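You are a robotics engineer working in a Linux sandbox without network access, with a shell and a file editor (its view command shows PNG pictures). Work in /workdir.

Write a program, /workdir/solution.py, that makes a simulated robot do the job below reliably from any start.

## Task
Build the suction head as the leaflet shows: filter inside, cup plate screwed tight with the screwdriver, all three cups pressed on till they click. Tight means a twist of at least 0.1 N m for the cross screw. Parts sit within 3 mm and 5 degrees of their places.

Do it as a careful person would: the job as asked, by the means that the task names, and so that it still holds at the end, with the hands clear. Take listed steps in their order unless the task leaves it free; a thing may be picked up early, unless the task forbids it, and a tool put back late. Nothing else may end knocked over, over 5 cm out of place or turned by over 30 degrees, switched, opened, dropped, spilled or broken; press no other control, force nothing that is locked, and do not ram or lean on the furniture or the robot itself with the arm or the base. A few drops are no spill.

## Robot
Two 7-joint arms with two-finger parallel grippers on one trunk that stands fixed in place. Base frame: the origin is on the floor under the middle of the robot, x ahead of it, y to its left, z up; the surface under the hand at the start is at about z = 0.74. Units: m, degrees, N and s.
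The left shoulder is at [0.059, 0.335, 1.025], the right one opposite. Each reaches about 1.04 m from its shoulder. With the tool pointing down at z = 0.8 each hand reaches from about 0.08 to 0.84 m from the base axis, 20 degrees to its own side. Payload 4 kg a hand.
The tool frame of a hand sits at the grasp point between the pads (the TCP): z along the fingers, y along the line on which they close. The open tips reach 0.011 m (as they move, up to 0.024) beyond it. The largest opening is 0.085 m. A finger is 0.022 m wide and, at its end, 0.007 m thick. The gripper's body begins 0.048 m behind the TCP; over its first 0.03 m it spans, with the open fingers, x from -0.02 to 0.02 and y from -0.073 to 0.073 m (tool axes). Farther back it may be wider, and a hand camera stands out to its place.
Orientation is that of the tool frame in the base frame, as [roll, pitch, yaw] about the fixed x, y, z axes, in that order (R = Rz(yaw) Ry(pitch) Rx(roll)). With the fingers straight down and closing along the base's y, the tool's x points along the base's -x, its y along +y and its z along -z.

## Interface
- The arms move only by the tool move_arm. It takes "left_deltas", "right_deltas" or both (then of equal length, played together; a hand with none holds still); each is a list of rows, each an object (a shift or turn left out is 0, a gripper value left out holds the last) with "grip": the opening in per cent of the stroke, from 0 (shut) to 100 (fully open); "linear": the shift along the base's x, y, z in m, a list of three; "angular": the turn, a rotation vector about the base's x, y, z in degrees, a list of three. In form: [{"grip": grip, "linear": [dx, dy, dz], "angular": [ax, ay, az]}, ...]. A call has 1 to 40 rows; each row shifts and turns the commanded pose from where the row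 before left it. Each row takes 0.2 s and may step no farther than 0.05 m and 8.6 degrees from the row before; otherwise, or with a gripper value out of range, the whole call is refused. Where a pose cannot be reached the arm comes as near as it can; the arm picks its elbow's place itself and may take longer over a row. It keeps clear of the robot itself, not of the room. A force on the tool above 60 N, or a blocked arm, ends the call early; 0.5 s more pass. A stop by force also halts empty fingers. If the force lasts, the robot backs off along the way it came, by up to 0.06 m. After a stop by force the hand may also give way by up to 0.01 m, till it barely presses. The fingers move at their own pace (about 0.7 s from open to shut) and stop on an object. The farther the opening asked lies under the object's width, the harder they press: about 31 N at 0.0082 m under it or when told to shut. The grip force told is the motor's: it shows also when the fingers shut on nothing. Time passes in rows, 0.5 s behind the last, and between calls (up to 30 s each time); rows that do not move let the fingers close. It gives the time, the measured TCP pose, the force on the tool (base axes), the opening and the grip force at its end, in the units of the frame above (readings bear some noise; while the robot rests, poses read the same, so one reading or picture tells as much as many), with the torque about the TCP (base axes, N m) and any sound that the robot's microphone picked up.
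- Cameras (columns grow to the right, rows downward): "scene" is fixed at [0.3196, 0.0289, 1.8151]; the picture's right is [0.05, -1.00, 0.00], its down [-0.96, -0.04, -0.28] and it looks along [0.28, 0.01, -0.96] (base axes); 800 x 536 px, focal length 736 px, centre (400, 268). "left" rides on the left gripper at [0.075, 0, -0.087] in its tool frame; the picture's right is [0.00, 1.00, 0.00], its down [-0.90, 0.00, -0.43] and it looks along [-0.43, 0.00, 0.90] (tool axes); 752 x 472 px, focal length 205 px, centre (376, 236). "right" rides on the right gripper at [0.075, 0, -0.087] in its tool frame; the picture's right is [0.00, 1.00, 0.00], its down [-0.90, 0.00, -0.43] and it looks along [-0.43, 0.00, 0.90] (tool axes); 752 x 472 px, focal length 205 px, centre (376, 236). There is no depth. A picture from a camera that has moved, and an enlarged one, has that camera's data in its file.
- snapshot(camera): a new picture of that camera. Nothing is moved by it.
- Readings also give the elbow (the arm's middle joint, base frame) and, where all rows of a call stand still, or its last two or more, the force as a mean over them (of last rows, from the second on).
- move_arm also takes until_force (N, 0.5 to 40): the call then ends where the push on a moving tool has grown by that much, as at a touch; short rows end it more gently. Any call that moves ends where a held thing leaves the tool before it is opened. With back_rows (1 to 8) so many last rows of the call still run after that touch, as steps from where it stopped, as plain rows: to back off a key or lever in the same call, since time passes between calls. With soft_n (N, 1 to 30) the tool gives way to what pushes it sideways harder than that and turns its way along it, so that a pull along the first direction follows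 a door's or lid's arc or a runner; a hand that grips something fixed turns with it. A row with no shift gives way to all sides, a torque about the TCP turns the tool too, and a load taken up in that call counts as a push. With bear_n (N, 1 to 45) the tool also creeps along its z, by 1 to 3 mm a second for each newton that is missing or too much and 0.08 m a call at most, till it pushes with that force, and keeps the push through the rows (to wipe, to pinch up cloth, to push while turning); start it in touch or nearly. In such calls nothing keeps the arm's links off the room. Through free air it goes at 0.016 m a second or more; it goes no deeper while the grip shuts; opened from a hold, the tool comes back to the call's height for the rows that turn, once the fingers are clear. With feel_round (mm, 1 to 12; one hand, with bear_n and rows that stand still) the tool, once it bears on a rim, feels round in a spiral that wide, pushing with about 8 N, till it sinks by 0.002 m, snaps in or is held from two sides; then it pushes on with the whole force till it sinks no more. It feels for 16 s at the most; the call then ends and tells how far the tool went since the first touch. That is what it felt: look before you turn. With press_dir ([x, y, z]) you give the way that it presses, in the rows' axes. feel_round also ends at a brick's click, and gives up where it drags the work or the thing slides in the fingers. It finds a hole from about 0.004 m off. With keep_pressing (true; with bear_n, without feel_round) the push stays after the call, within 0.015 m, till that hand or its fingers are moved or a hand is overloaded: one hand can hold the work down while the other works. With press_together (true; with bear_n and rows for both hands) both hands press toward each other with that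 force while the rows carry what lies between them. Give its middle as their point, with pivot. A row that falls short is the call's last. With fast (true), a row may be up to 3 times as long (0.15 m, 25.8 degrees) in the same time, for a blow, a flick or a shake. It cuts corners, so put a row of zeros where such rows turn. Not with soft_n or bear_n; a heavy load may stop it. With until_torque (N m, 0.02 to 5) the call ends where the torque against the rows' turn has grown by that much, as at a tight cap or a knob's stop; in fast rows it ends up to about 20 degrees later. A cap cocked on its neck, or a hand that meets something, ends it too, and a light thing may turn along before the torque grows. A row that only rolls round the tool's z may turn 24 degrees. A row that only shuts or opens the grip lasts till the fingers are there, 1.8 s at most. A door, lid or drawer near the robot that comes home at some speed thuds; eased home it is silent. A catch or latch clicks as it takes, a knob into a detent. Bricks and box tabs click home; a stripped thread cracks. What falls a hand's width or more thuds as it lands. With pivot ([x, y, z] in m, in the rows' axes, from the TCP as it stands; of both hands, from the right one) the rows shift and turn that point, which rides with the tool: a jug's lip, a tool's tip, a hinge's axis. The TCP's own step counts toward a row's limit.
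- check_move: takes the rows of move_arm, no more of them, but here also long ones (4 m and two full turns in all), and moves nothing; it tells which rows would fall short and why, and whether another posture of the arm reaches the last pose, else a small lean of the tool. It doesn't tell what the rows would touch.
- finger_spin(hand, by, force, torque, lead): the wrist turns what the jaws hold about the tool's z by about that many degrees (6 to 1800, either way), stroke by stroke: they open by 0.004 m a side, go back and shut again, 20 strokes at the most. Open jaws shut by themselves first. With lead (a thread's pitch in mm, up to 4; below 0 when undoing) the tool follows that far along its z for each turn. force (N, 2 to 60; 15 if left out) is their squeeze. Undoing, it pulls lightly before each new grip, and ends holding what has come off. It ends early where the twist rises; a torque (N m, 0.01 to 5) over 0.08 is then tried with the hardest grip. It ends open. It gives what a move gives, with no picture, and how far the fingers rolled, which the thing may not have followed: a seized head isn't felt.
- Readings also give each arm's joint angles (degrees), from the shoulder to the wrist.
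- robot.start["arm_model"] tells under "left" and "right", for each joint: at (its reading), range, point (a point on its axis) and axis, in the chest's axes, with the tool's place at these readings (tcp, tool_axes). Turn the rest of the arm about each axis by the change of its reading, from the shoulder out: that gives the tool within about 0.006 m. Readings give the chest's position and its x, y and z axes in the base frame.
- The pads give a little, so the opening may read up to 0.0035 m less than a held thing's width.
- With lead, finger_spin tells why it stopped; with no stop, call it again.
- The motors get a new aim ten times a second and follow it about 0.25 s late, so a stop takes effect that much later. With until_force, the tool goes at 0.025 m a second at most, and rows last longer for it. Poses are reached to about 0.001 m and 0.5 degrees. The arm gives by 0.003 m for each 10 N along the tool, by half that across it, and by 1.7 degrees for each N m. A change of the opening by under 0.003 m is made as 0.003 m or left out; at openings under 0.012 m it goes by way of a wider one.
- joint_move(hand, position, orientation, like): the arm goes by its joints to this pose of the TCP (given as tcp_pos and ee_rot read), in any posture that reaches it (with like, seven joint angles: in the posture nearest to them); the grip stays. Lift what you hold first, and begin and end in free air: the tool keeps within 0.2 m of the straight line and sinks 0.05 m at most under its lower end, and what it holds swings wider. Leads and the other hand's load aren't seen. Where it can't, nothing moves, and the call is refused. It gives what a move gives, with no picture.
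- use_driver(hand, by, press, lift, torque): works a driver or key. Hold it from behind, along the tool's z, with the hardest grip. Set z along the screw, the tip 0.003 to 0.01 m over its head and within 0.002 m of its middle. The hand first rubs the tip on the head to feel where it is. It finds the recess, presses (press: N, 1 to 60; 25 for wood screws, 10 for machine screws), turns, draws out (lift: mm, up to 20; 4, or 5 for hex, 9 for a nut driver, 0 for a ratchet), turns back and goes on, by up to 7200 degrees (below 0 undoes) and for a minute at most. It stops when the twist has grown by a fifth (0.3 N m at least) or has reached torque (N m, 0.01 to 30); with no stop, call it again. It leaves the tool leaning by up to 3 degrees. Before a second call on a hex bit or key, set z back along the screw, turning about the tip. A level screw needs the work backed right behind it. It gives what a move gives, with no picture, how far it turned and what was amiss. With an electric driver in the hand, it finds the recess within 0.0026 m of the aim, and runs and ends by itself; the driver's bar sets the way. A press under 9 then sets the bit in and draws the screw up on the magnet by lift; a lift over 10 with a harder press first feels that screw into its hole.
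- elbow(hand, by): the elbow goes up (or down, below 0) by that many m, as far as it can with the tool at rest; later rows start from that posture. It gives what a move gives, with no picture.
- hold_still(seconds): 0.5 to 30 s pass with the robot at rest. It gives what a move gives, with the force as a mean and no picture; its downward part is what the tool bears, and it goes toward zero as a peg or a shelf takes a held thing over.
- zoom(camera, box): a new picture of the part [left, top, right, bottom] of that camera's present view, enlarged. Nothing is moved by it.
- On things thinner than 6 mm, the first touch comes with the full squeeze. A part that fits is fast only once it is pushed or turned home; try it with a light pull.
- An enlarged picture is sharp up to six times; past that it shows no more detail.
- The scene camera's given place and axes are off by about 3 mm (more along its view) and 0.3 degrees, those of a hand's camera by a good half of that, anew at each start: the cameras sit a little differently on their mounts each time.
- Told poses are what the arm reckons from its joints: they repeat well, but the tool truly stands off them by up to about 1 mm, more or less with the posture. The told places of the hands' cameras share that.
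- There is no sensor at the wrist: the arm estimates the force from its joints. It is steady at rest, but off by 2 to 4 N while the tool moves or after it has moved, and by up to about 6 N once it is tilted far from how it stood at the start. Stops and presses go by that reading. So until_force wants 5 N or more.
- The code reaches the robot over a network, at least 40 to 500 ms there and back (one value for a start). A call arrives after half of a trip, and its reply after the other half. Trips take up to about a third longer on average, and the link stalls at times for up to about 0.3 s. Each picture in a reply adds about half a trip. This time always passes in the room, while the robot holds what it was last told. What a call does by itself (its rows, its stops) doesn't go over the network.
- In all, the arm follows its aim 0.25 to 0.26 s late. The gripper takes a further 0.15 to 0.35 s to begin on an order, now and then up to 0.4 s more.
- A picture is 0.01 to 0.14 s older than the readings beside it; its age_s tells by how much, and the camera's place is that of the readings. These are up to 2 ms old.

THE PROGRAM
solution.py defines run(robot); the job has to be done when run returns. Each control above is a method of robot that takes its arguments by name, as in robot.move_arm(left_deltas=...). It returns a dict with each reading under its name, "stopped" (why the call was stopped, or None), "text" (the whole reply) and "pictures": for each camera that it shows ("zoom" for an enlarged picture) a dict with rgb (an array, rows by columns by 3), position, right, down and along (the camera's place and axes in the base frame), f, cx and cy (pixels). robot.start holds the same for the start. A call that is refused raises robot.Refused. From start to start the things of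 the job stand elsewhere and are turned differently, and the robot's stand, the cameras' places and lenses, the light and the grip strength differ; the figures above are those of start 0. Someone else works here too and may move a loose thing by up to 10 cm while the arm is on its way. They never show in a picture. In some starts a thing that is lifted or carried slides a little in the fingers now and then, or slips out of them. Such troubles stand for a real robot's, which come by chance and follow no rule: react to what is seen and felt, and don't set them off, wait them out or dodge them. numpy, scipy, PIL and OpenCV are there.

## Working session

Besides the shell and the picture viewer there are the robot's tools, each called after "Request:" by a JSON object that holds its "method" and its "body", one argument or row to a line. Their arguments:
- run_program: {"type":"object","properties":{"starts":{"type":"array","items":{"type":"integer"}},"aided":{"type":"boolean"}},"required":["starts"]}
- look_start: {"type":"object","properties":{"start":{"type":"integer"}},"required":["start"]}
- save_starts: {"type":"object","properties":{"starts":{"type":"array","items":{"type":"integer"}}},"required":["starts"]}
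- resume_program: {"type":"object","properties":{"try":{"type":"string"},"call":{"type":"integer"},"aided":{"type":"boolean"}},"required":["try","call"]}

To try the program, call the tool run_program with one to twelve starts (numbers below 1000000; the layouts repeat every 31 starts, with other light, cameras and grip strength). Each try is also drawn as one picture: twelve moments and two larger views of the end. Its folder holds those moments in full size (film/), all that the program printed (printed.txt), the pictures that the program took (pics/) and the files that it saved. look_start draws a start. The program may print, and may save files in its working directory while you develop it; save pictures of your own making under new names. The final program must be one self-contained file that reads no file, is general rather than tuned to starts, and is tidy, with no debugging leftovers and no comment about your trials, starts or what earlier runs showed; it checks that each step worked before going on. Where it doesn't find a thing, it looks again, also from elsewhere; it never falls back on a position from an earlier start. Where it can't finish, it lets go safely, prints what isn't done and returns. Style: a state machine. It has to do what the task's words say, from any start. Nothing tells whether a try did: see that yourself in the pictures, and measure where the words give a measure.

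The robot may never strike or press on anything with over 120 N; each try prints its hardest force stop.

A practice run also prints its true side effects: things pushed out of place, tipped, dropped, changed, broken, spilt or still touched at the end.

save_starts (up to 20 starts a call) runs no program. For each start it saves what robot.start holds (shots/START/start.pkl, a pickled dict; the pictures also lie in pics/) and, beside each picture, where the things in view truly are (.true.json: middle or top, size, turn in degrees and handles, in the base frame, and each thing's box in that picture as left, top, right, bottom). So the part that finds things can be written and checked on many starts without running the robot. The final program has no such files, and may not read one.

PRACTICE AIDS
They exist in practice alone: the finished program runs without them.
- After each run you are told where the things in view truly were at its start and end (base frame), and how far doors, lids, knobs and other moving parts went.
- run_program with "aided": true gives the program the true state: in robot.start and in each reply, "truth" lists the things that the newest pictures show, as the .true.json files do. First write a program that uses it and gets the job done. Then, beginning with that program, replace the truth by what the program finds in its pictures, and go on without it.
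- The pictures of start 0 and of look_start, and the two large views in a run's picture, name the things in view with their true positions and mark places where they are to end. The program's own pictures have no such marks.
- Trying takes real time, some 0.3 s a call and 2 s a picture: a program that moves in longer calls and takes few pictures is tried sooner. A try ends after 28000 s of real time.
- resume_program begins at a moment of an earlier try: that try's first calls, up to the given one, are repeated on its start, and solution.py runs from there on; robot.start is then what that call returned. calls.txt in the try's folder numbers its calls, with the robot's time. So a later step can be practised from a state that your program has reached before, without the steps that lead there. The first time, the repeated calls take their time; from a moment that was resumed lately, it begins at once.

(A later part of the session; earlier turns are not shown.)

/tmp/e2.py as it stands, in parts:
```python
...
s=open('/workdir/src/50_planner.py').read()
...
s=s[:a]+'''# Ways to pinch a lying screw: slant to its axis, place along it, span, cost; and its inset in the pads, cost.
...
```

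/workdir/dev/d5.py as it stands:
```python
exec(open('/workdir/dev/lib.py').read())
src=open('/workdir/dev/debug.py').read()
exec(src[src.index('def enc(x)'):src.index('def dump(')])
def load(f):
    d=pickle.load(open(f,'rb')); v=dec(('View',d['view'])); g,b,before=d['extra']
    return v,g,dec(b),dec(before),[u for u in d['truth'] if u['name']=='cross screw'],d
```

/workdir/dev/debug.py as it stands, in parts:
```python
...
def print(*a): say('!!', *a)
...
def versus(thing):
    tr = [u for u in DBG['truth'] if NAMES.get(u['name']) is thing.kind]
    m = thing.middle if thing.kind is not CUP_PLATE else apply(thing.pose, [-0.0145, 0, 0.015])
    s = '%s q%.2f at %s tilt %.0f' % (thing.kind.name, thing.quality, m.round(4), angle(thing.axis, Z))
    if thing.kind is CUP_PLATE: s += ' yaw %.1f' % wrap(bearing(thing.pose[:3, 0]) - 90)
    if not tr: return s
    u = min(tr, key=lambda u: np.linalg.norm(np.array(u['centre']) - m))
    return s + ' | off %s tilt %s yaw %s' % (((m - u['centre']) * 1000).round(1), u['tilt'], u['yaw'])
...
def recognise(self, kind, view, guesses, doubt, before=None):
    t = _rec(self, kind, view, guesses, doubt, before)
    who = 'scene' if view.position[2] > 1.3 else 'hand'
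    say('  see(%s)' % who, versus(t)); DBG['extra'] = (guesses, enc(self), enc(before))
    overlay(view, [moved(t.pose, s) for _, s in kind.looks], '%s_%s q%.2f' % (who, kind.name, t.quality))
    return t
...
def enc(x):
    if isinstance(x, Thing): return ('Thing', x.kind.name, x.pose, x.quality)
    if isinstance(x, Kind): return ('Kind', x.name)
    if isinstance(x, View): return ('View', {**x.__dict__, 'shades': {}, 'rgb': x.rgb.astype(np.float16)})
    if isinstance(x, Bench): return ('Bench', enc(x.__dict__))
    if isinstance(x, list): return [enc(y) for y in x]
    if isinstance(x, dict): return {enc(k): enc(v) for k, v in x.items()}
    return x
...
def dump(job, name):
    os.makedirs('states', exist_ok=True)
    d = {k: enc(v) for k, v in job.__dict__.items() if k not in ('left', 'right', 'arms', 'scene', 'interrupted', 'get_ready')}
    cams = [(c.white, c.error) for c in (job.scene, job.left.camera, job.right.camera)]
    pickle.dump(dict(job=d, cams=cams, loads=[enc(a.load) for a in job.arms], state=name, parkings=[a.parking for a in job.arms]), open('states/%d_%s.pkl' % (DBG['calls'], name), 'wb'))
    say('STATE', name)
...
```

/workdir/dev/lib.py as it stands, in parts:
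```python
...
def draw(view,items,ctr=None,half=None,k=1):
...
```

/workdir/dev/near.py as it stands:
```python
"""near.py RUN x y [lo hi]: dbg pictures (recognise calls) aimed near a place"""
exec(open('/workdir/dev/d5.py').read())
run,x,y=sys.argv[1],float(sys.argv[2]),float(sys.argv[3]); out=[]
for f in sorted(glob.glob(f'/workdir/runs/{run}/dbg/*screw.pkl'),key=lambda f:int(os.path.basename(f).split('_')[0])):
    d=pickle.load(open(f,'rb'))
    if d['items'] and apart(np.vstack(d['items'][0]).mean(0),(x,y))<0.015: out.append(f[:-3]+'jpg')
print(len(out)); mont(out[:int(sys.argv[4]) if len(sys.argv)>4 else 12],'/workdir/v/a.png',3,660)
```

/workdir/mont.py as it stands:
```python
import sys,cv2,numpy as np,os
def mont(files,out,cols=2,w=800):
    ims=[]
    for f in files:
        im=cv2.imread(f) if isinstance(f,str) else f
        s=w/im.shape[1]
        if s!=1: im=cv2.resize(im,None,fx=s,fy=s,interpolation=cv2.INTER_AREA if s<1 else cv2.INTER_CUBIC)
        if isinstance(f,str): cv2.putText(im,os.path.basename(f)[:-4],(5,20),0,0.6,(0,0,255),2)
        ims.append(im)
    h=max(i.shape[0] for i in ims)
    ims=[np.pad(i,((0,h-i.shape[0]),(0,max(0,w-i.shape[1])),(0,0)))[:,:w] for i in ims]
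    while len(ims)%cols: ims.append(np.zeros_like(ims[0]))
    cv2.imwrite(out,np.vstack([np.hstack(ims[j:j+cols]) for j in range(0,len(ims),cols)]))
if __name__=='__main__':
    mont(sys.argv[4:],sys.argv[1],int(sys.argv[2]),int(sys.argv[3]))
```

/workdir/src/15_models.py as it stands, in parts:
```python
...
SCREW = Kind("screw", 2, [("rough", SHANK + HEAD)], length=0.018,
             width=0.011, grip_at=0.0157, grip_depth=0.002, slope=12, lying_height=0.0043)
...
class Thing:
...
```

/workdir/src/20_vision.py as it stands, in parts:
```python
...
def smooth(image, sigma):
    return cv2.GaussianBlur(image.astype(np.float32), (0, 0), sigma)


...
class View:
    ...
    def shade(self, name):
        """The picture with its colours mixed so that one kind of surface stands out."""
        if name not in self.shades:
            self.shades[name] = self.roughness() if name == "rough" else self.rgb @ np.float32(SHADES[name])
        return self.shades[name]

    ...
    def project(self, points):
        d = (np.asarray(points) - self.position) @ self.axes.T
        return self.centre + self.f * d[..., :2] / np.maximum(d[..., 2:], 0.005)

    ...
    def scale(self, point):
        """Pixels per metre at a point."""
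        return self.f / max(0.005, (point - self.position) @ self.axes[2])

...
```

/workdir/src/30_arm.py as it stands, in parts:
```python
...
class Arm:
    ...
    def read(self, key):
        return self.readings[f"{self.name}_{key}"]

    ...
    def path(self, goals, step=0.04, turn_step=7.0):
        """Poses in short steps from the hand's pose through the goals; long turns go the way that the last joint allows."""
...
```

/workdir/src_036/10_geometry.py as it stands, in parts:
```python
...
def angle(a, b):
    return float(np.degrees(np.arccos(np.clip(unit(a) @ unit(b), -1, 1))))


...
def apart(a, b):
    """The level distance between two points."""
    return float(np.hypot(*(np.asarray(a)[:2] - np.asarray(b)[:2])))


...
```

```bash
cd /workdir; grep -v check_move runs/043_start167/log.txt | grep '!!' | grep -v lean | head -20 | cut -c1-200; python3 dev/near.py 043_start167 0.677 -0.044 9
```

```text
[313 504s] !! seat_plate: the plate slipped out of the left hand
[320 518s] !! LANDED [([0.045, 0.207, -0.06], 0)]
[478 864s] !! stand_screw: the screw slipped out of the right hand
[484 873s] !! LANDED [([0.0, -0.035, 0.009], 0), ([0.077, -0.134, -0.059], 78)]
[725 1382s] !! stand_screw: the screw is not where it was
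[1050 1950s] !! stand_screw: the screw is not where it was
[1460 2718s] !! stand_screw: no screw is to be seen
[1774 3180s] !! stand_screw: the screw is not where it was
[2169 3816s] !! stand_screw: no screw is to be seen
[2374 4223s] !! stand_screw: the screw is not where it was
[2675 4724s] !! stand_screw: the screw is not where it was
[2680 4734s] !! Not done: 1 x screw not in place.
[2680 4734s] !! Not done: 3 x cup not in place.
[2680 4734s] !! Not done: 2 x screw not tight.
13
```

View /workdir/v/a.png

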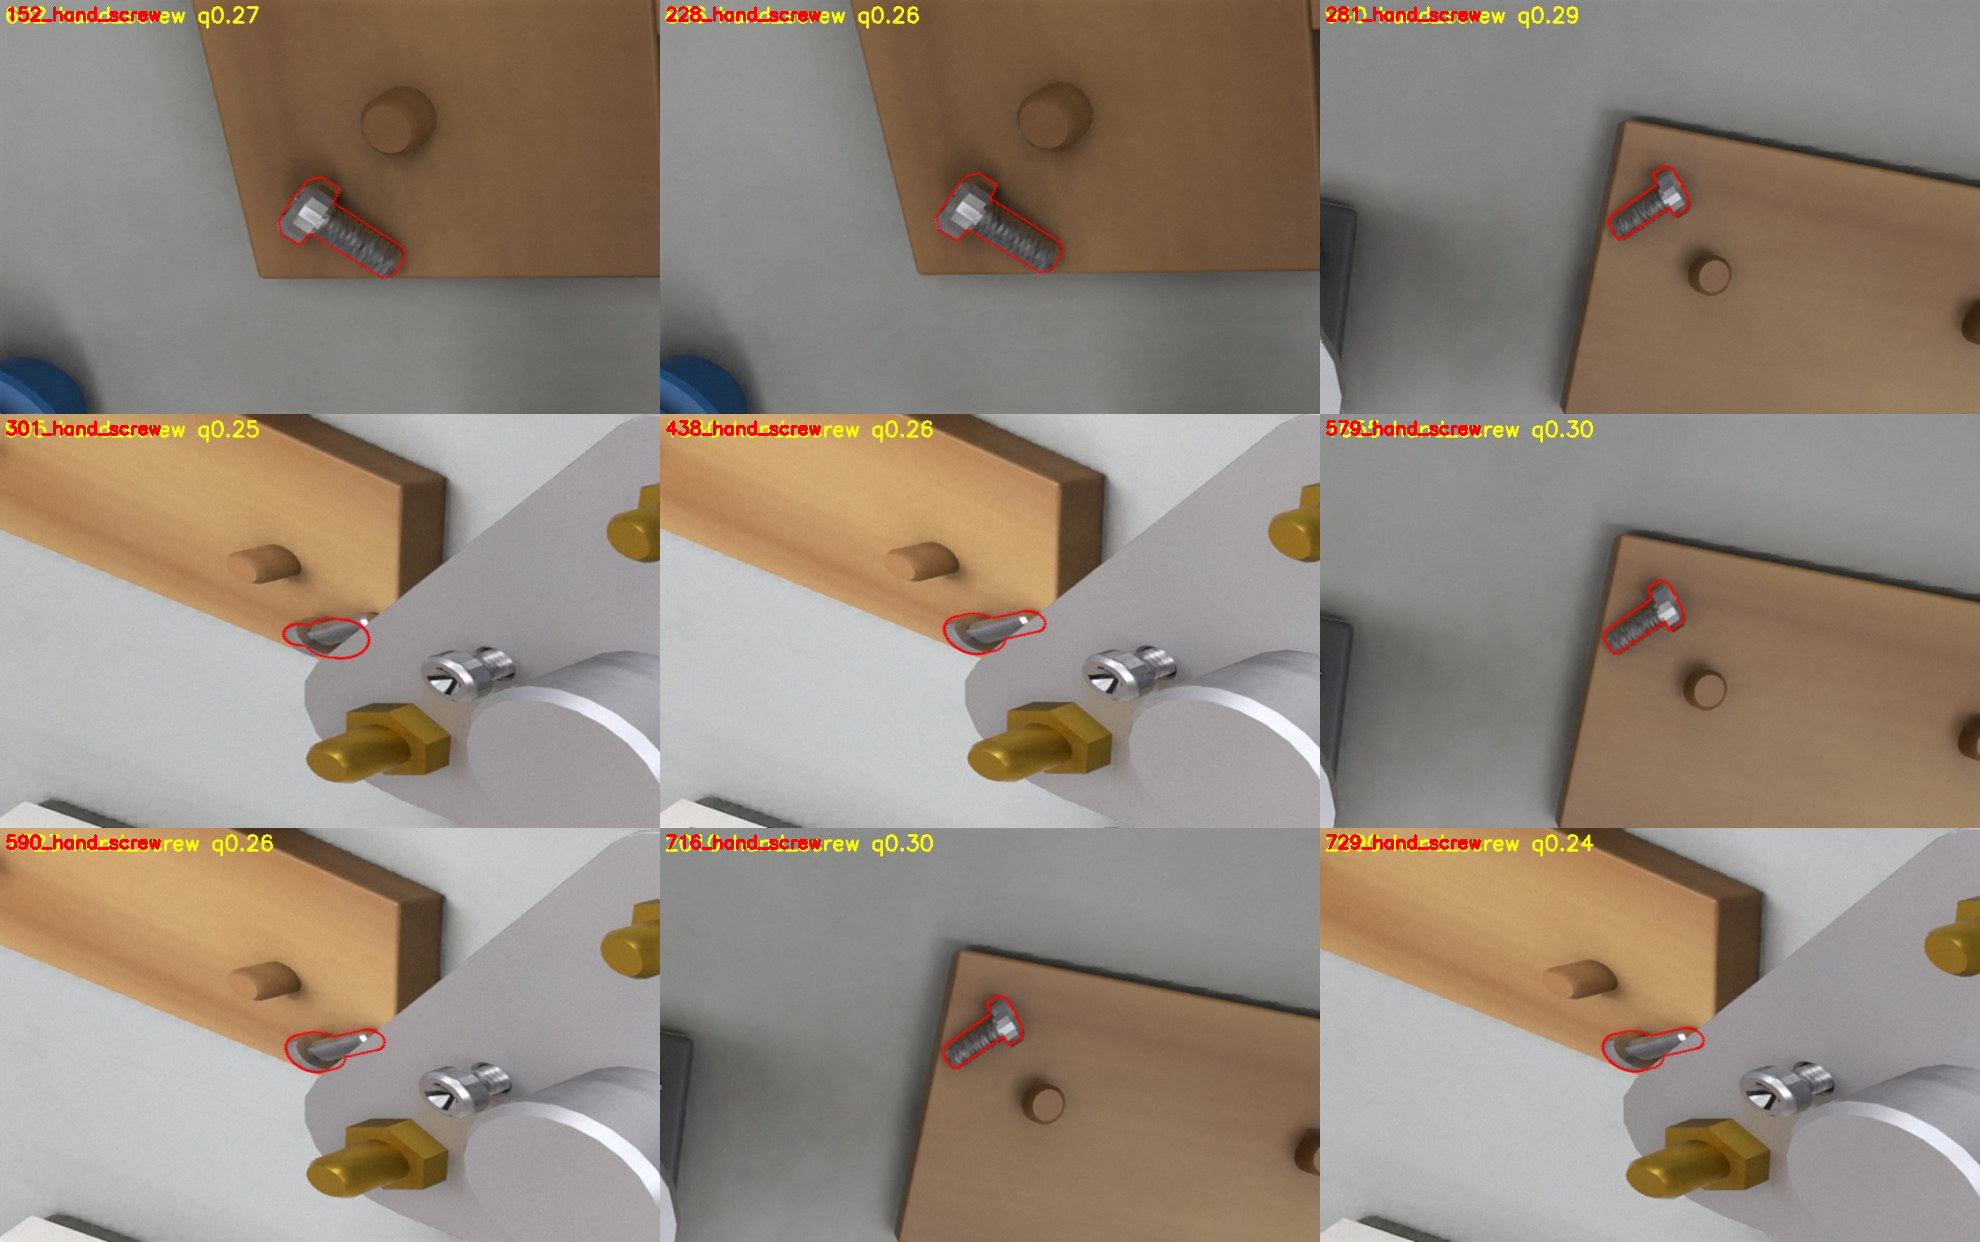

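```bash
cd /workdir; cp -r src src_043; cat > dev/d16.py <<'EOF'
"""index of all screw recognitions with truth"""
exec(open('/workdir/dev/d5.py').read())
rows=[]
for f in sorted(glob.glob('/workdir/runs/0[34]*/dbg/*_screw.pkl')):
    if 'lean' in f or 'load' in f: continue
    try: d=pickle.load(open(f,'rb'))
    except Exception: continue
    if not d['extra'] or len(d['extra'])!=3: continue
    g,b,before=d['extra']
    tr=[u for u in d['truth'] if u['name']=='cross screw']
    if not d['items']: continue
    pts=np.vstack(d['items'][0]); mid=pts.mean(0)
    foot=g[0][0] if g else mid
    u=min(tr,key=lambda u:apart(u['centre'],foot),default=None)
    rows.append(dict(f=f,q=float(d['tag'].split('q')[-1]),who=d['tag'].split('_')[0],foot=foot,floor=pts[:,2].min(),u=u,dist=apart(u['centre'],foot) if u else 9,before=before is not None,H=b[1]['housing'][:3,3]))
pickle.dump(rows,open('/workdir/dev/screws_index.pkl','wb'))
print(len(rows))
for who in ('scene','hand'):
    R=[r for r in rows if r['who']==who]
    P=[r['q'] for r in R if r['dist']<0.007]; N=[r['q'] for r in R if r['dist']>0.03]
    print(who,len(P),np.percentile(P,[1,5,10,25,50]),len(N),np.percentile(N,[50,75,90,95,99,100]))
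EOF
time python3 dev/d16.py
```

```text
8597
scene 237 [0.4208 0.49   0.5    0.54   0.58  ] 2512 [0.24 0.29 0.34 0.36 0.38 0.83]
hand 355 [0.24  0.28  0.414 0.52  0.56 ] 5257 [0.21 0.3  0.36 0.39 0.43 0.61]
real	0m7.582s
user	0m1.630s
sys	0m2.825s
```

```bash
cd /workdir; cat > dev/d17.py <<'EOF'
exec(open('/workdir/dev/lib.py').read())
rows=pickle.load(open('/workdir/dev/screws_index.pkl','rb'))
def uniq(R):
    out=[]
    for r in R:
        run=r['f'].split('/')[3]
        if not any(o['f'].split('/')[3]==run and apart(o['foot'],r['foot'])<0.02 and o['who']==r['who'] for o in out): out.append(r)
    return out
P=uniq(sorted([r for r in rows if r['dist']<0.012 and r['q']<0.47 and r['u']['tilt']>20],key=lambda r:r['q']))
N=uniq(sorted([r for r in rows if r['dist']>0.03 and r['q']>0.41],key=lambda r:-r['q']))
print(len(P),len(N))
for R,name in ((P,'a'),(N,'b')):
    for r in R[:30]: print(r['f'][14:],r['q'],((r['foot']-r['H'])*1000).round(),r['u'] and r['u']['tilt'],round(r['dist'],3))
    mont([r['f'][:-3]+'jpg' for r in R[:30]],'/workdir/v/%s.png'%name,6,330)
EOF
python3 dev/d17.py
```

```text
21 57
043_start62/dbg/169_hand_screw.pkl 0.0 [ 73. -74. -75.] 78 0.008
035_start31/dbg/1313_hand_screw.pkl 0.14 [ 7. 25.  8.] 78 0.005
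036_start67/dbg/383_hand_screw.pkl 0.23 [ 31. -62.   8.] 90 0.004
043_start167/dbg/729_hand_screw.pkl 0.24 [  78. -140.  -63.] 78 0.006
036_start64/dbg/146_hand_screw.pkl 0.25 [-59.  19. -67.] 78 0.001
036_start78/dbg/401_hand_screw.pkl 0.25 [105.  46. -75.] 78 0.001
034_start19/dbg/023_hand_screw.pkl 0.27 [-97.  14. -75.] 78 0.001
036_start78/dbg/027_scene_screw.pkl 0.27 [ 36. -56. -67.] 78 0.01
036_start65/dbg/170_hand_screw.pkl 0.28 [ 12.  75. -75.] 78 0.003
036_start78/dbg/474_hand_screw.pkl 0.3 [ 42. -59. -67.] 78 0.003
036_start64/dbg/258_scene_screw.pkl 0.32 [ 22. -75. -75.] 140 0.009
036_start65/dbg/115_hand_screw.pkl 0.32 [ 32.  75. -75.] 111 0.009
036_start63/dbg/042_scene_screw.pkl 0.35 [ 40.  60. -67.] 78 0.004
036_start65/dbg/192_scene_screw.pkl 0.35 [ 34. -72. -75.] 44 0.006
043_start168/dbg/347_hand_screw.pkl 0.36 [-27. -70. -75.] 78 0.0
036_start69/dbg/114_hand_screw.pkl 0.37 [  8.  72. -75.] 78 0.0
036_start65/dbg/252_hand_screw.pkl 0.41 [ 33. -72. -75.] 44 0.006
036_start69/dbg/058_scene_screw.pkl 0.41 [ 19.  75. -75.] 78 0.004
036_start63/dbg/411_hand_screw.pkl 0.42 [ 43.  60. -67.] 78 0.005
036_start67/dbg/071_scene_screw.pkl 0.45 [ 20.  79. -75.] 78 0.005
036_start70/dbg/192_hand_screw.pkl 0.45 [-72. -15. -75.] 180 0.003
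035_start47/dbg/018_scene_screw.pkl 0.83 [  35. -133.  -63.] 78 0.243
043_start47/dbg/017_scene_screw.pkl 0.8 [  36. -133.  -63.] 78 0.244
031_start14/dbg/034_hand_screw.pkl 0.61 [-127.  -30.  -75.] None 9
031_start14/dbg/040_scene_screw.pkl 0.61 [-138.  -29.  -75.] None 9
043_start167/dbg/608_hand_screw.pkl 0.61 [   5. -265.  -63.] 78 0.15
031_start14/dbg/029_hand_screw.pkl 0.59 [ -42. -110.  -75.] None 9
035_start31/dbg/096_hand_screw.pkl 0.56 [15.  9. 30.] 0 0.03
036_start69/dbg/168_hand_screw.pkl 0.53 [  34. -243.  -63.] 0 0.211
043_start168/dbg/174_hand_screw.pkl 0.53 [  32. -211.  -63.] 78 0.101
036_start69/dbg/329_hand_screw.pkl 0.51 [ 213. -289.  -75.] 0 0.332
043_start168/dbg/644_hand_screw.pkl 0.5 [-122. -332.  -75.] 78 0.279
035_start36/dbg/1693_hand_screw.pkl 0.49 [-202. -199.  -75.] 78 0.276
043_start168/dbg/453_hand_screw.pkl 0.48 [-126. -251.  -75.] 78 0.206
034_start19/dbg/1323_hand_screw.pkl 0.47 [-213. -205.  -75.] 78 0.247
036_start63/dbg/445_hand_screw.pkl 0.47 [-153. -246.  -75.] 119 0.232
043_start131/dbg/011_hand_screw.pkl 0.47 [-176. -273.  -75.] 78 0.294
043_start167/dbg/190_hand_screw.pkl 0.47 [-151. -233.  -75.] 78 0.248
036_start64/dbg/251_hand_screw.pkl 0.46 [ -35. -292.  -75.] 118 0.231
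031_start12/dbg/105_hand_screw.pkl 0.45 [-147. -216.  -75.] 78 0.197
036_start64/dbg/449_hand_screw.pkl 0.45 [-415. -132.  -75.] 78 0.387
036_start67/dbg/204_hand_screw.pkl 0.45 [-203. -206.  -75.] 90 0.268
034_start19/dbg/1458_hand_screw.pkl 0.44 [ 171. -198.  -75.] 0 0.289
035_start36/dbg/1208_hand_screw.pkl 0.44 [321. 330. -75.] 0 0.435
035_start36/dbg/647_hand_screw.pkl 0.44 [-123. -102.  -75.] 0 0.185
035_start36/dbg/669_hand_screw.pkl 0.44 [-183. -146.  -75.] 0 0.258
036_start62/dbg/026_hand_screw.pkl 0.44 [ -36. -320.  -75.] 180 0.295
036_start64/dbg/124_hand_screw.pkl 0.44 [-28. 152. -75.] 78 0.135
036_start67/dbg/260_hand_screw.pkl 0.44 [-187. -159.  -75.] 90 0.232
043_start167/dbg/073_hand_screw.pkl 0.44 [ -5. -33.   0.] 78 0.097
031_start16/dbg/191_hand_screw.pkl 0.43 [16.  8. 30.] 0 0.046
```

View /workdir/v/a.png

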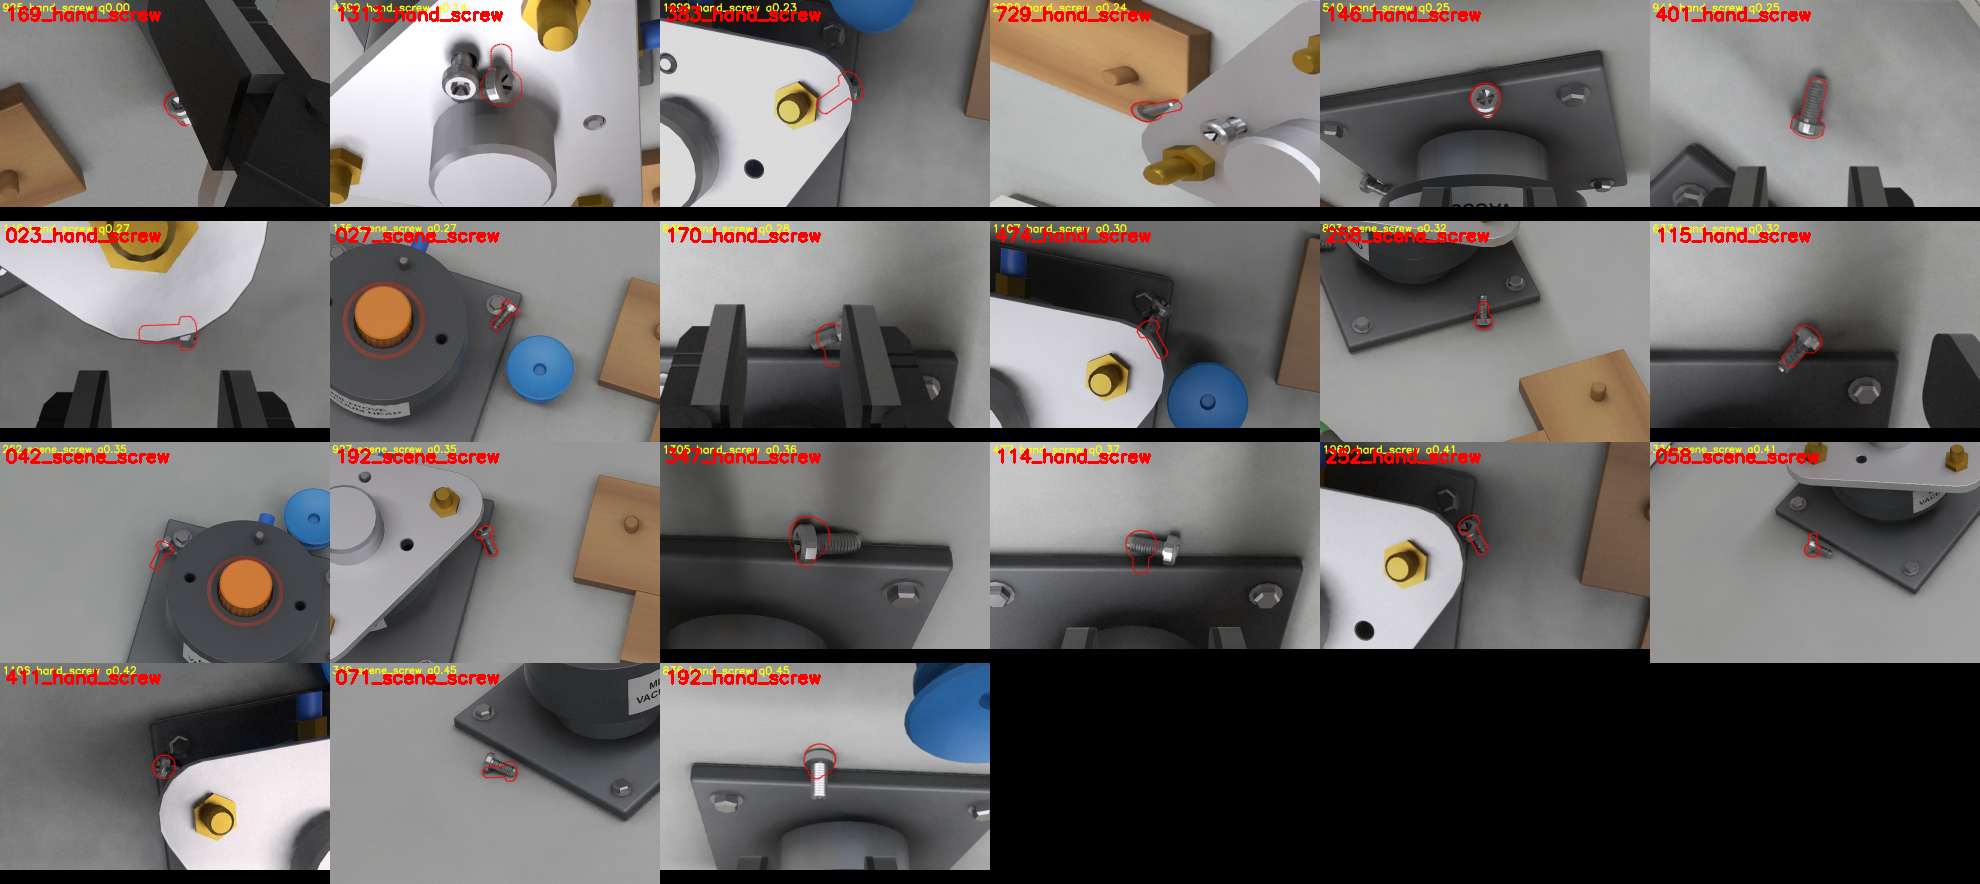

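View /workdir/v/b.png

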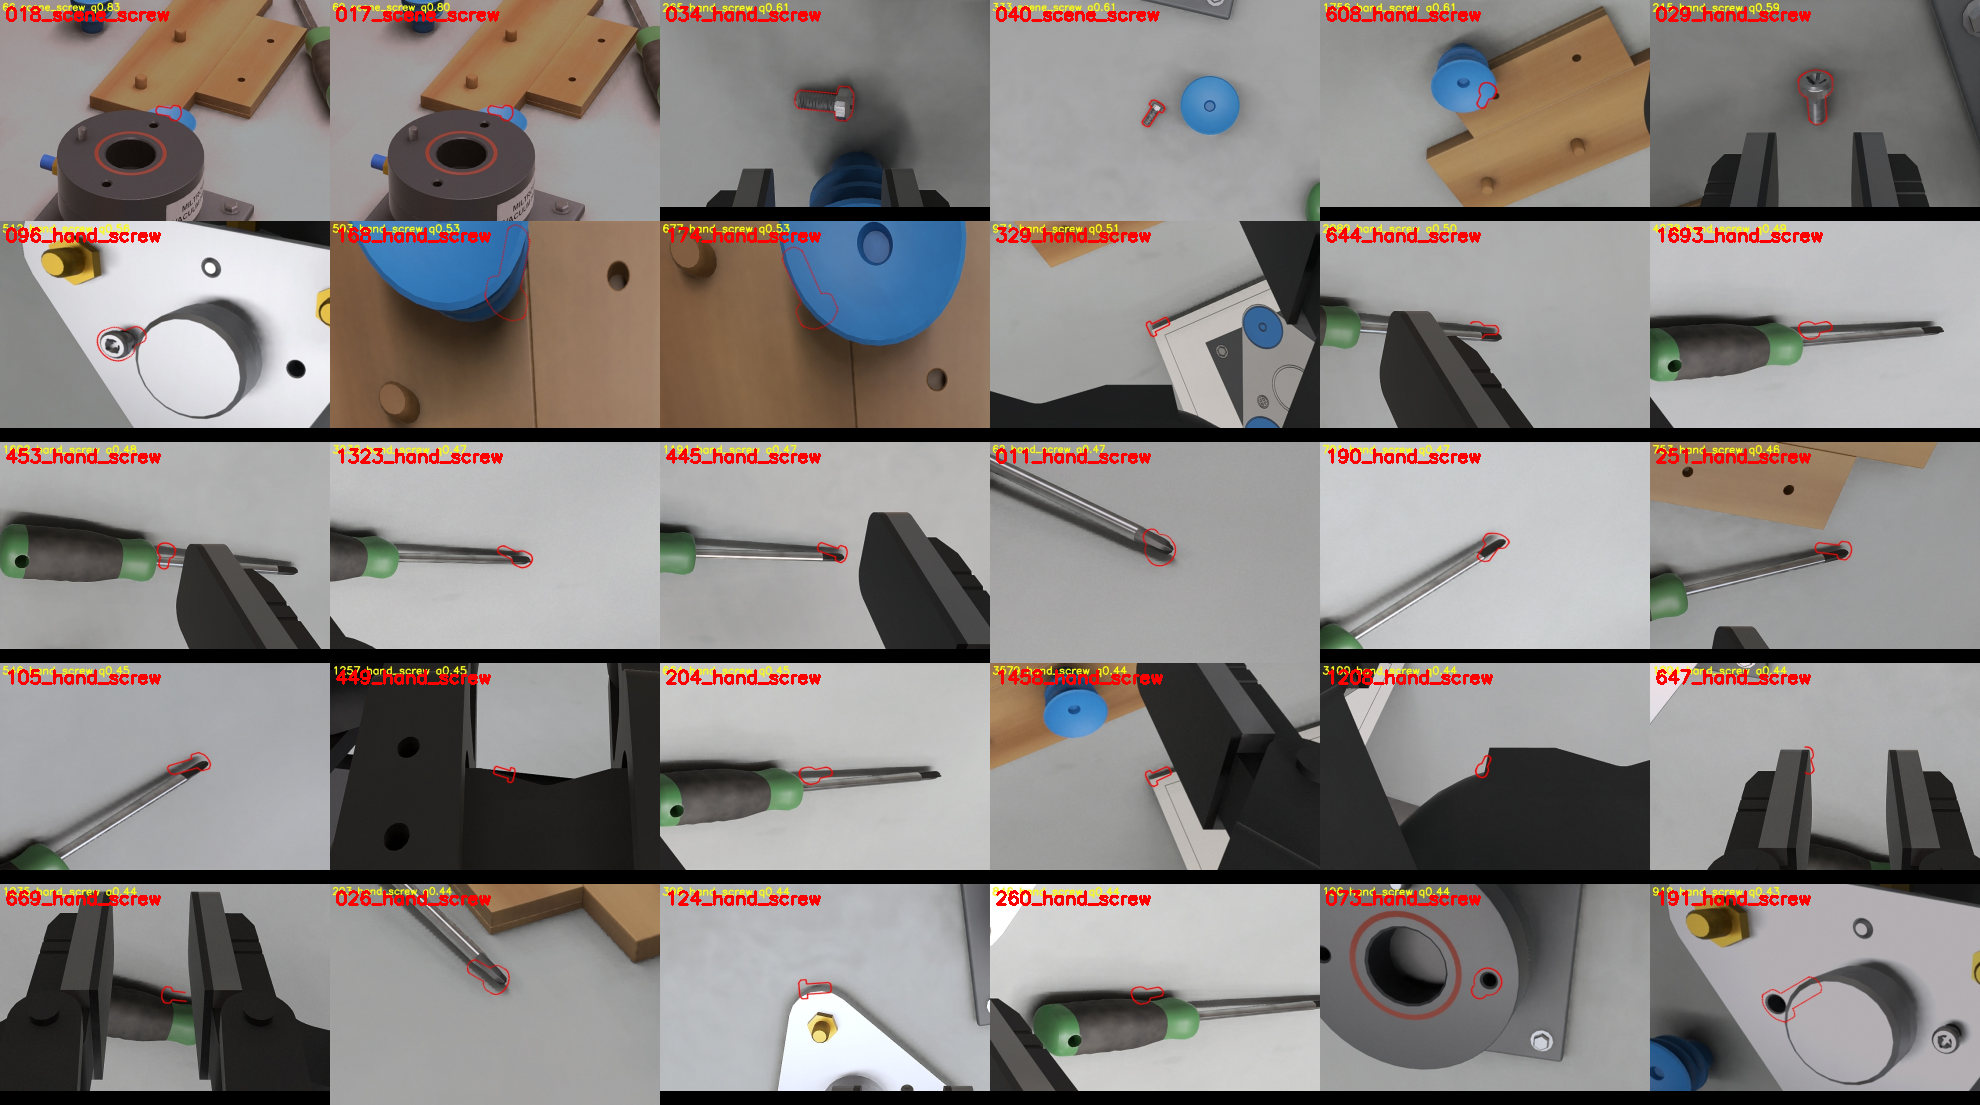

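```bash
cd /workdir; cat > dev/d18.py <<'EOF'
exec(open('/workdir/dev/d5.py').read())
names='''036_start64/dbg/146_hand 036_start78/dbg/401_hand 036_start78/dbg/027_scene 036_start64/dbg/258_scene 036_start65/dbg/115_hand 043_start168/dbg/347_hand 036_start69/dbg/114_hand 036_start69/dbg/058_scene 036_start67/dbg/071_scene 036_start70/dbg/192_hand
035_start36/dbg/1693_hand 043_start131/dbg/011_hand 036_start69/dbg/329_hand 043_start167/dbg/152_hand 031_start14/dbg/029_hand 031_start14/dbg/040_scene'''.split()
def tex(v,scale):
    g=np.log(smooth(v.shade('grey'),0.8)+0.08)
    g=g-smooth(g,max(2.2,0.0005*scale))
    gy,gx=np.gradient(g); s=max(2.0,0.0007*scale)
    a,b,c=smooth(gx*gx,s),smooth(gx*gy,s),smooth(gy*gy,s)
    lo=np.sqrt(np.maximum((a+c)/2-np.hypot((a-c)/2,b),0))
    lo=np.maximum(lo-1.3*np.median(lo),0)
    return lo/(lo+0.002)
tiles=[]
for n in names:
    v,g,b,before,tr,d=load('/workdir/runs/%s_screw.pkl'%n)
    foot=g[0][0]; sc=v.scale(foot); c=v.project(foot+0.004*Z); h=int(0.024*sc)
    def crop(im):
        if im.ndim==2: im=np.dstack([im]*3)
        M=np.array([[1,0,h-c[0]],[0,1,h-c[1]]],float)
        return cv2.resize(cv2.warpAffine(np.clip(im*255,0,255).astype(np.uint8),M,(2*h,2*h)),(220,220))
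    tiles.append(np.hstack([crop(v.rgb[...,::-1]*0.6),crop(v.shade('rough')),crop(tex(v,sc))]))
    print(n,round(sc))
while len(tiles)%3: tiles.append(tiles[0]*0)
cv2.imwrite('/workdir/v/a.png',np.vstack([np.hstack(tiles[i:i+3]) for i in range(0,len(tiles),3)]))
EOF
python3 dev/d18.py
```

```text
036_start64/dbg/146_hand 5917
036_start78/dbg/401_hand 6841
036_start78/dbg/027_scene 3973
036_start64/dbg/258_scene 3824
036_start65/dbg/115_hand 5746
043_start168/dbg/347_hand 7846
036_start69/dbg/114_hand 6060
036_start69/dbg/058_scene 3260
036_start67/dbg/071_scene 4211
036_start70/dbg/192_hand 6111
035_start36/dbg/1693_hand 3351
043_start131/dbg/011_hand 6373
036_start69/dbg/329_hand 2679
043_start167/dbg/152_hand 6951
031_start14/dbg/029_hand 6708
031_start14/dbg/040_scene 3468
```

View /workdir/v/a.png

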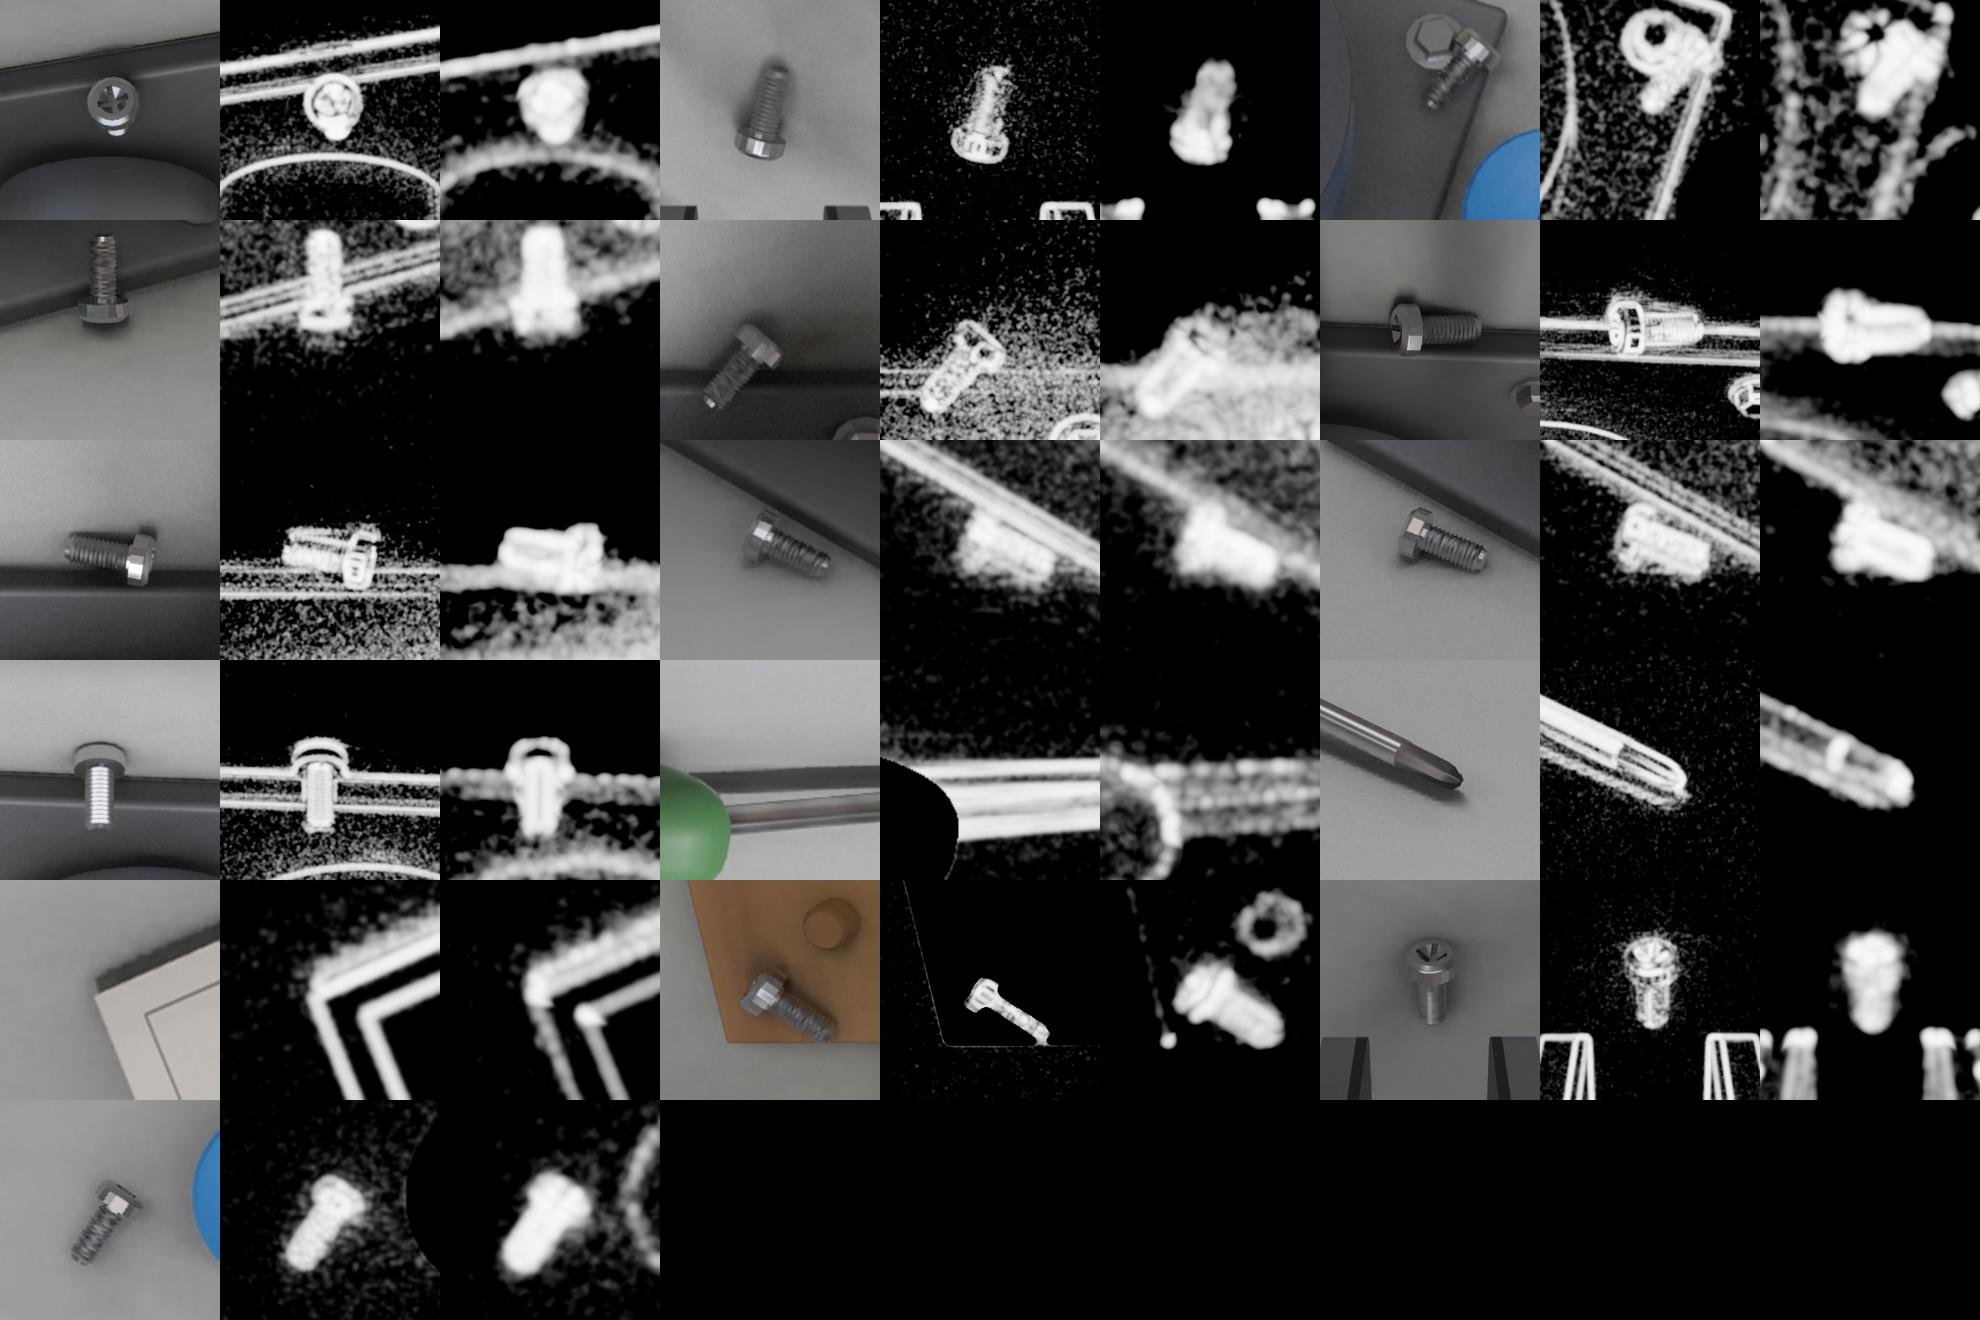

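```bash
cd /workdir; cat > dev/d19.py <<'EOF'
"""builds the benchmark: cropped views"""
exec(open('/workdir/dev/d5.py').read())
rows=pickle.load(open('/workdir/dev/screws_index.pkl','rb'))
def uniq(R,most,d=0.02):
    out=[]
    for r in R:
        run=r['f'].split('/')[3]
        if sum(o['f'].split('/')[3]==run and apart(o['foot'],r['foot'])<d and o['who']==r['who'] for o in out)<most: out.append(r)
    return out
rnd=np.random.default_rng(0)
pos=[r for r in rows if r['dist']<0.008 and not (r['u']['tilt']<20 and r['u']['centre'][2]>0.8)]
rnd.shuffle(pos)
hard=uniq([r for r in pos if np.abs(np.array(r['u']['centre'])-r['H'])[:2].max()<0.085 or r['u']['centre'][2]>0.75 or r['q']<0.48],4)
easy=uniq([r for r in pos if not any(r is h for h in hard)],1)[:70]
neg=[r for r in rows if r['dist']>0.03 and r['u'] and r['dist']<8 and '031_start14' not in r['f']]
top=uniq(sorted(neg,key=lambda r:-r['q']),1)[:130]
rest=[r for r in neg if not any(r is t for t in top)]; rnd.shuffle(rest); rest=uniq(rest,1)[:100]
out=[]
for cls,R in (('hard',hard),('easy',easy),('top',top),('rest',rest)):
    for r in R:
        v,g,b,before,tr,d=load(r['f'])
        v.shades={}
        out.append(dict(cls=cls,f=r['f'][14:-10],view=enc(v),g=g,bench=enc(b),before=enc(before),u=r['u'],q=r['q'],items=d['items']))
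    print(cls,len(R))
pickle.dump(out,open('/workdir/dev/screws_set.pkl','wb'))
EOF
python3 dev/d19.py; ls -la dev/screws_set.pkl; free -g
```

```text
hard 109
easy 70
top 130
rest 100
-rw-r--r-- 1 agent agent 934940433 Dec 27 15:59 dev/screws_set.pkl
               total        used        free      shared  buff/cache   available
Mem:               3           0           1           0           1           3
Swap:              0           0           0
```

```bash
cd /workdir; python3 - <<'EOF'
import pickle
S=pickle.load(open('dev/screws_set.pkl','rb'))
pickle.dump([dict(cls=s['cls'],f='/workdir/runs/'+s['f']+'_screw.pkl',u=s['u'],q=s['q']) for s in S],open('dev/screws_list.pkl','wb'))
EOF
rm dev/screws_set.pkl
cat > dev/d20.py <<'EOF'
"""d20.py variant.py name [part]: runs recognise on the benchmark"""
exec(open('/workdir/dev/d5.py').read())
cv2.setNumThreads(1)
if sys.argv[1]!='-': exec(open(sys.argv[1]).read())
S=pickle.load(open('/workdir/dev/screws_list.pkl','rb'))
def one(s):
    v,g,b,before,tr,d=load(s['f']); v.shades={}
    t=b.recognise(SCREW,v,g,0.004 if before else 0.003,before)
    u=s['u']; tilt=angle(t.axis,Z)
    ok=apart(t.middle,u['centre'])<0.0035 and abs(tilt-u['tilt'])<45
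    return dict(s,q2=t.quality,ok=ok,pose=t.pose)
from multiprocessing import Pool
t0=time.time()
with Pool(2) as p: R=p.map(one,S,4)
pickle.dump(R,open('/workdir/dev/res_%s.pkl'%sys.argv[2],'wb'))
print(sys.argv[2],'%.0fs'%(time.time()-t0))
for c in ('easy','hard'):
    P=[r for r in R if r['cls']==c]; print(c,'fitted %d/%d'%(sum(r['ok'] for r in P),len(P)),'q ok',np.percentile([r['q2'] for r in P if r['ok']],[0,5,10,25,50]).round(2),'q bad',np.sort([r['q2'] for r in P if not r['ok']])[::-1][:10].round(2))
for c in ('top','rest'):
    print(c,np.percentile([r['q2'] for r in R if r['cls']==c],[50,75,90,95,98,100]).round(2))
N=np.array([r['q2'] for r in R if r['cls'] in('top','rest')])
for pc in (90,97,99.5):
    th=np.percentile(N,pc); print('thr %.2f'%th,[sum(r['ok'] and r['q2']>th for r in R if r['cls']==c) for c in('easy','hard')],end='; ')
print()
EOF
OMP_NUM_THREADS=1 OPENBLAS_NUM_THREADS=1 python3 dev/d20.py - base
```

```text
base 99s
easy fitted 63/70 q ok [0.49 0.52 0.53 0.55 0.59] q bad [0.69 0.56 0.53 0.52 0.5  0.5  0.5 ]
hard fitted 74/109 q ok [0.25 0.28 0.36 0.48 0.54] q bad [0.69 0.67 0.65 0.64 0.61 0.61 0.61 0.61 0.61 0.55]
top [0.41 0.43 0.47 0.51 0.58 0.83]
rest [0.22 0.3  0.36 0.38 0.4  0.41]
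thr 0.44 [np.int64(63), np.int64(60)]; thr 0.51 [np.int64(61), np.int64(52)]; thr 0.77 [np.int64(0), np.int64(0)]; 
```

```bash
cd /workdir; cat > dev/d21.py <<'EOF'
"""d21.py name what: shows bad fits / low positives / high negatives"""
exec(open('/workdir/dev/d5.py').read())
R=pickle.load(open('/workdir/dev/res_%s.pkl'%sys.argv[1],'rb')); what=sys.argv[2]
P=[r for r in R if r['cls'] in('easy','hard')]
L={'bad':sorted([r for r in P if not r['ok']],key=lambda r:-r['q2']),'low':sorted([r for r in P if r['ok']],key=lambda r:r['q2']),'neg':sorted([r for r in R if r['cls'] in('top','rest')],key=lambda r:-r['q2'])}[what][:int(sys.argv[3]) if len(sys.argv)>3 else 40]
tiles=[]
for r in L:
    v,g,b,before,tr,d=load(r['f']); t=Thing(SCREW,r['pose'])
    try: im=draw(v,[t.solids],t.middle,0.022,240)
    except Exception: im=np.zeros((240,240,3),np.uint8)
    im=cv2.resize(im,(240,240))
    cv2.putText(im,'%s q%.2f'%(r['f'].split('/')[3].replace('_start','_'),r['q2']),(2,14),0,0.5,(0,255,255),1)
    cv2.putText(im,'%s t%d/%d e%.0f %s'%(os.path.basename(r['f'])[:-10],angle(t.axis,Z),r['u']['tilt'],1000*apart(t.middle,r['u']['centre']),'B' if before else ''),(2,234),0,0.45,(0,255,255),1)
    tiles.append(im)
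while len(tiles)%8: tiles.append(tiles[0]*0)
cv2.imwrite('/workdir/v/a.png',np.vstack([np.hstack(tiles[i:i+8]) for i in range(0,len(tiles),8)]))
EOF
python3 dev/d21.py base bad 48
```

```text
(no output)
```

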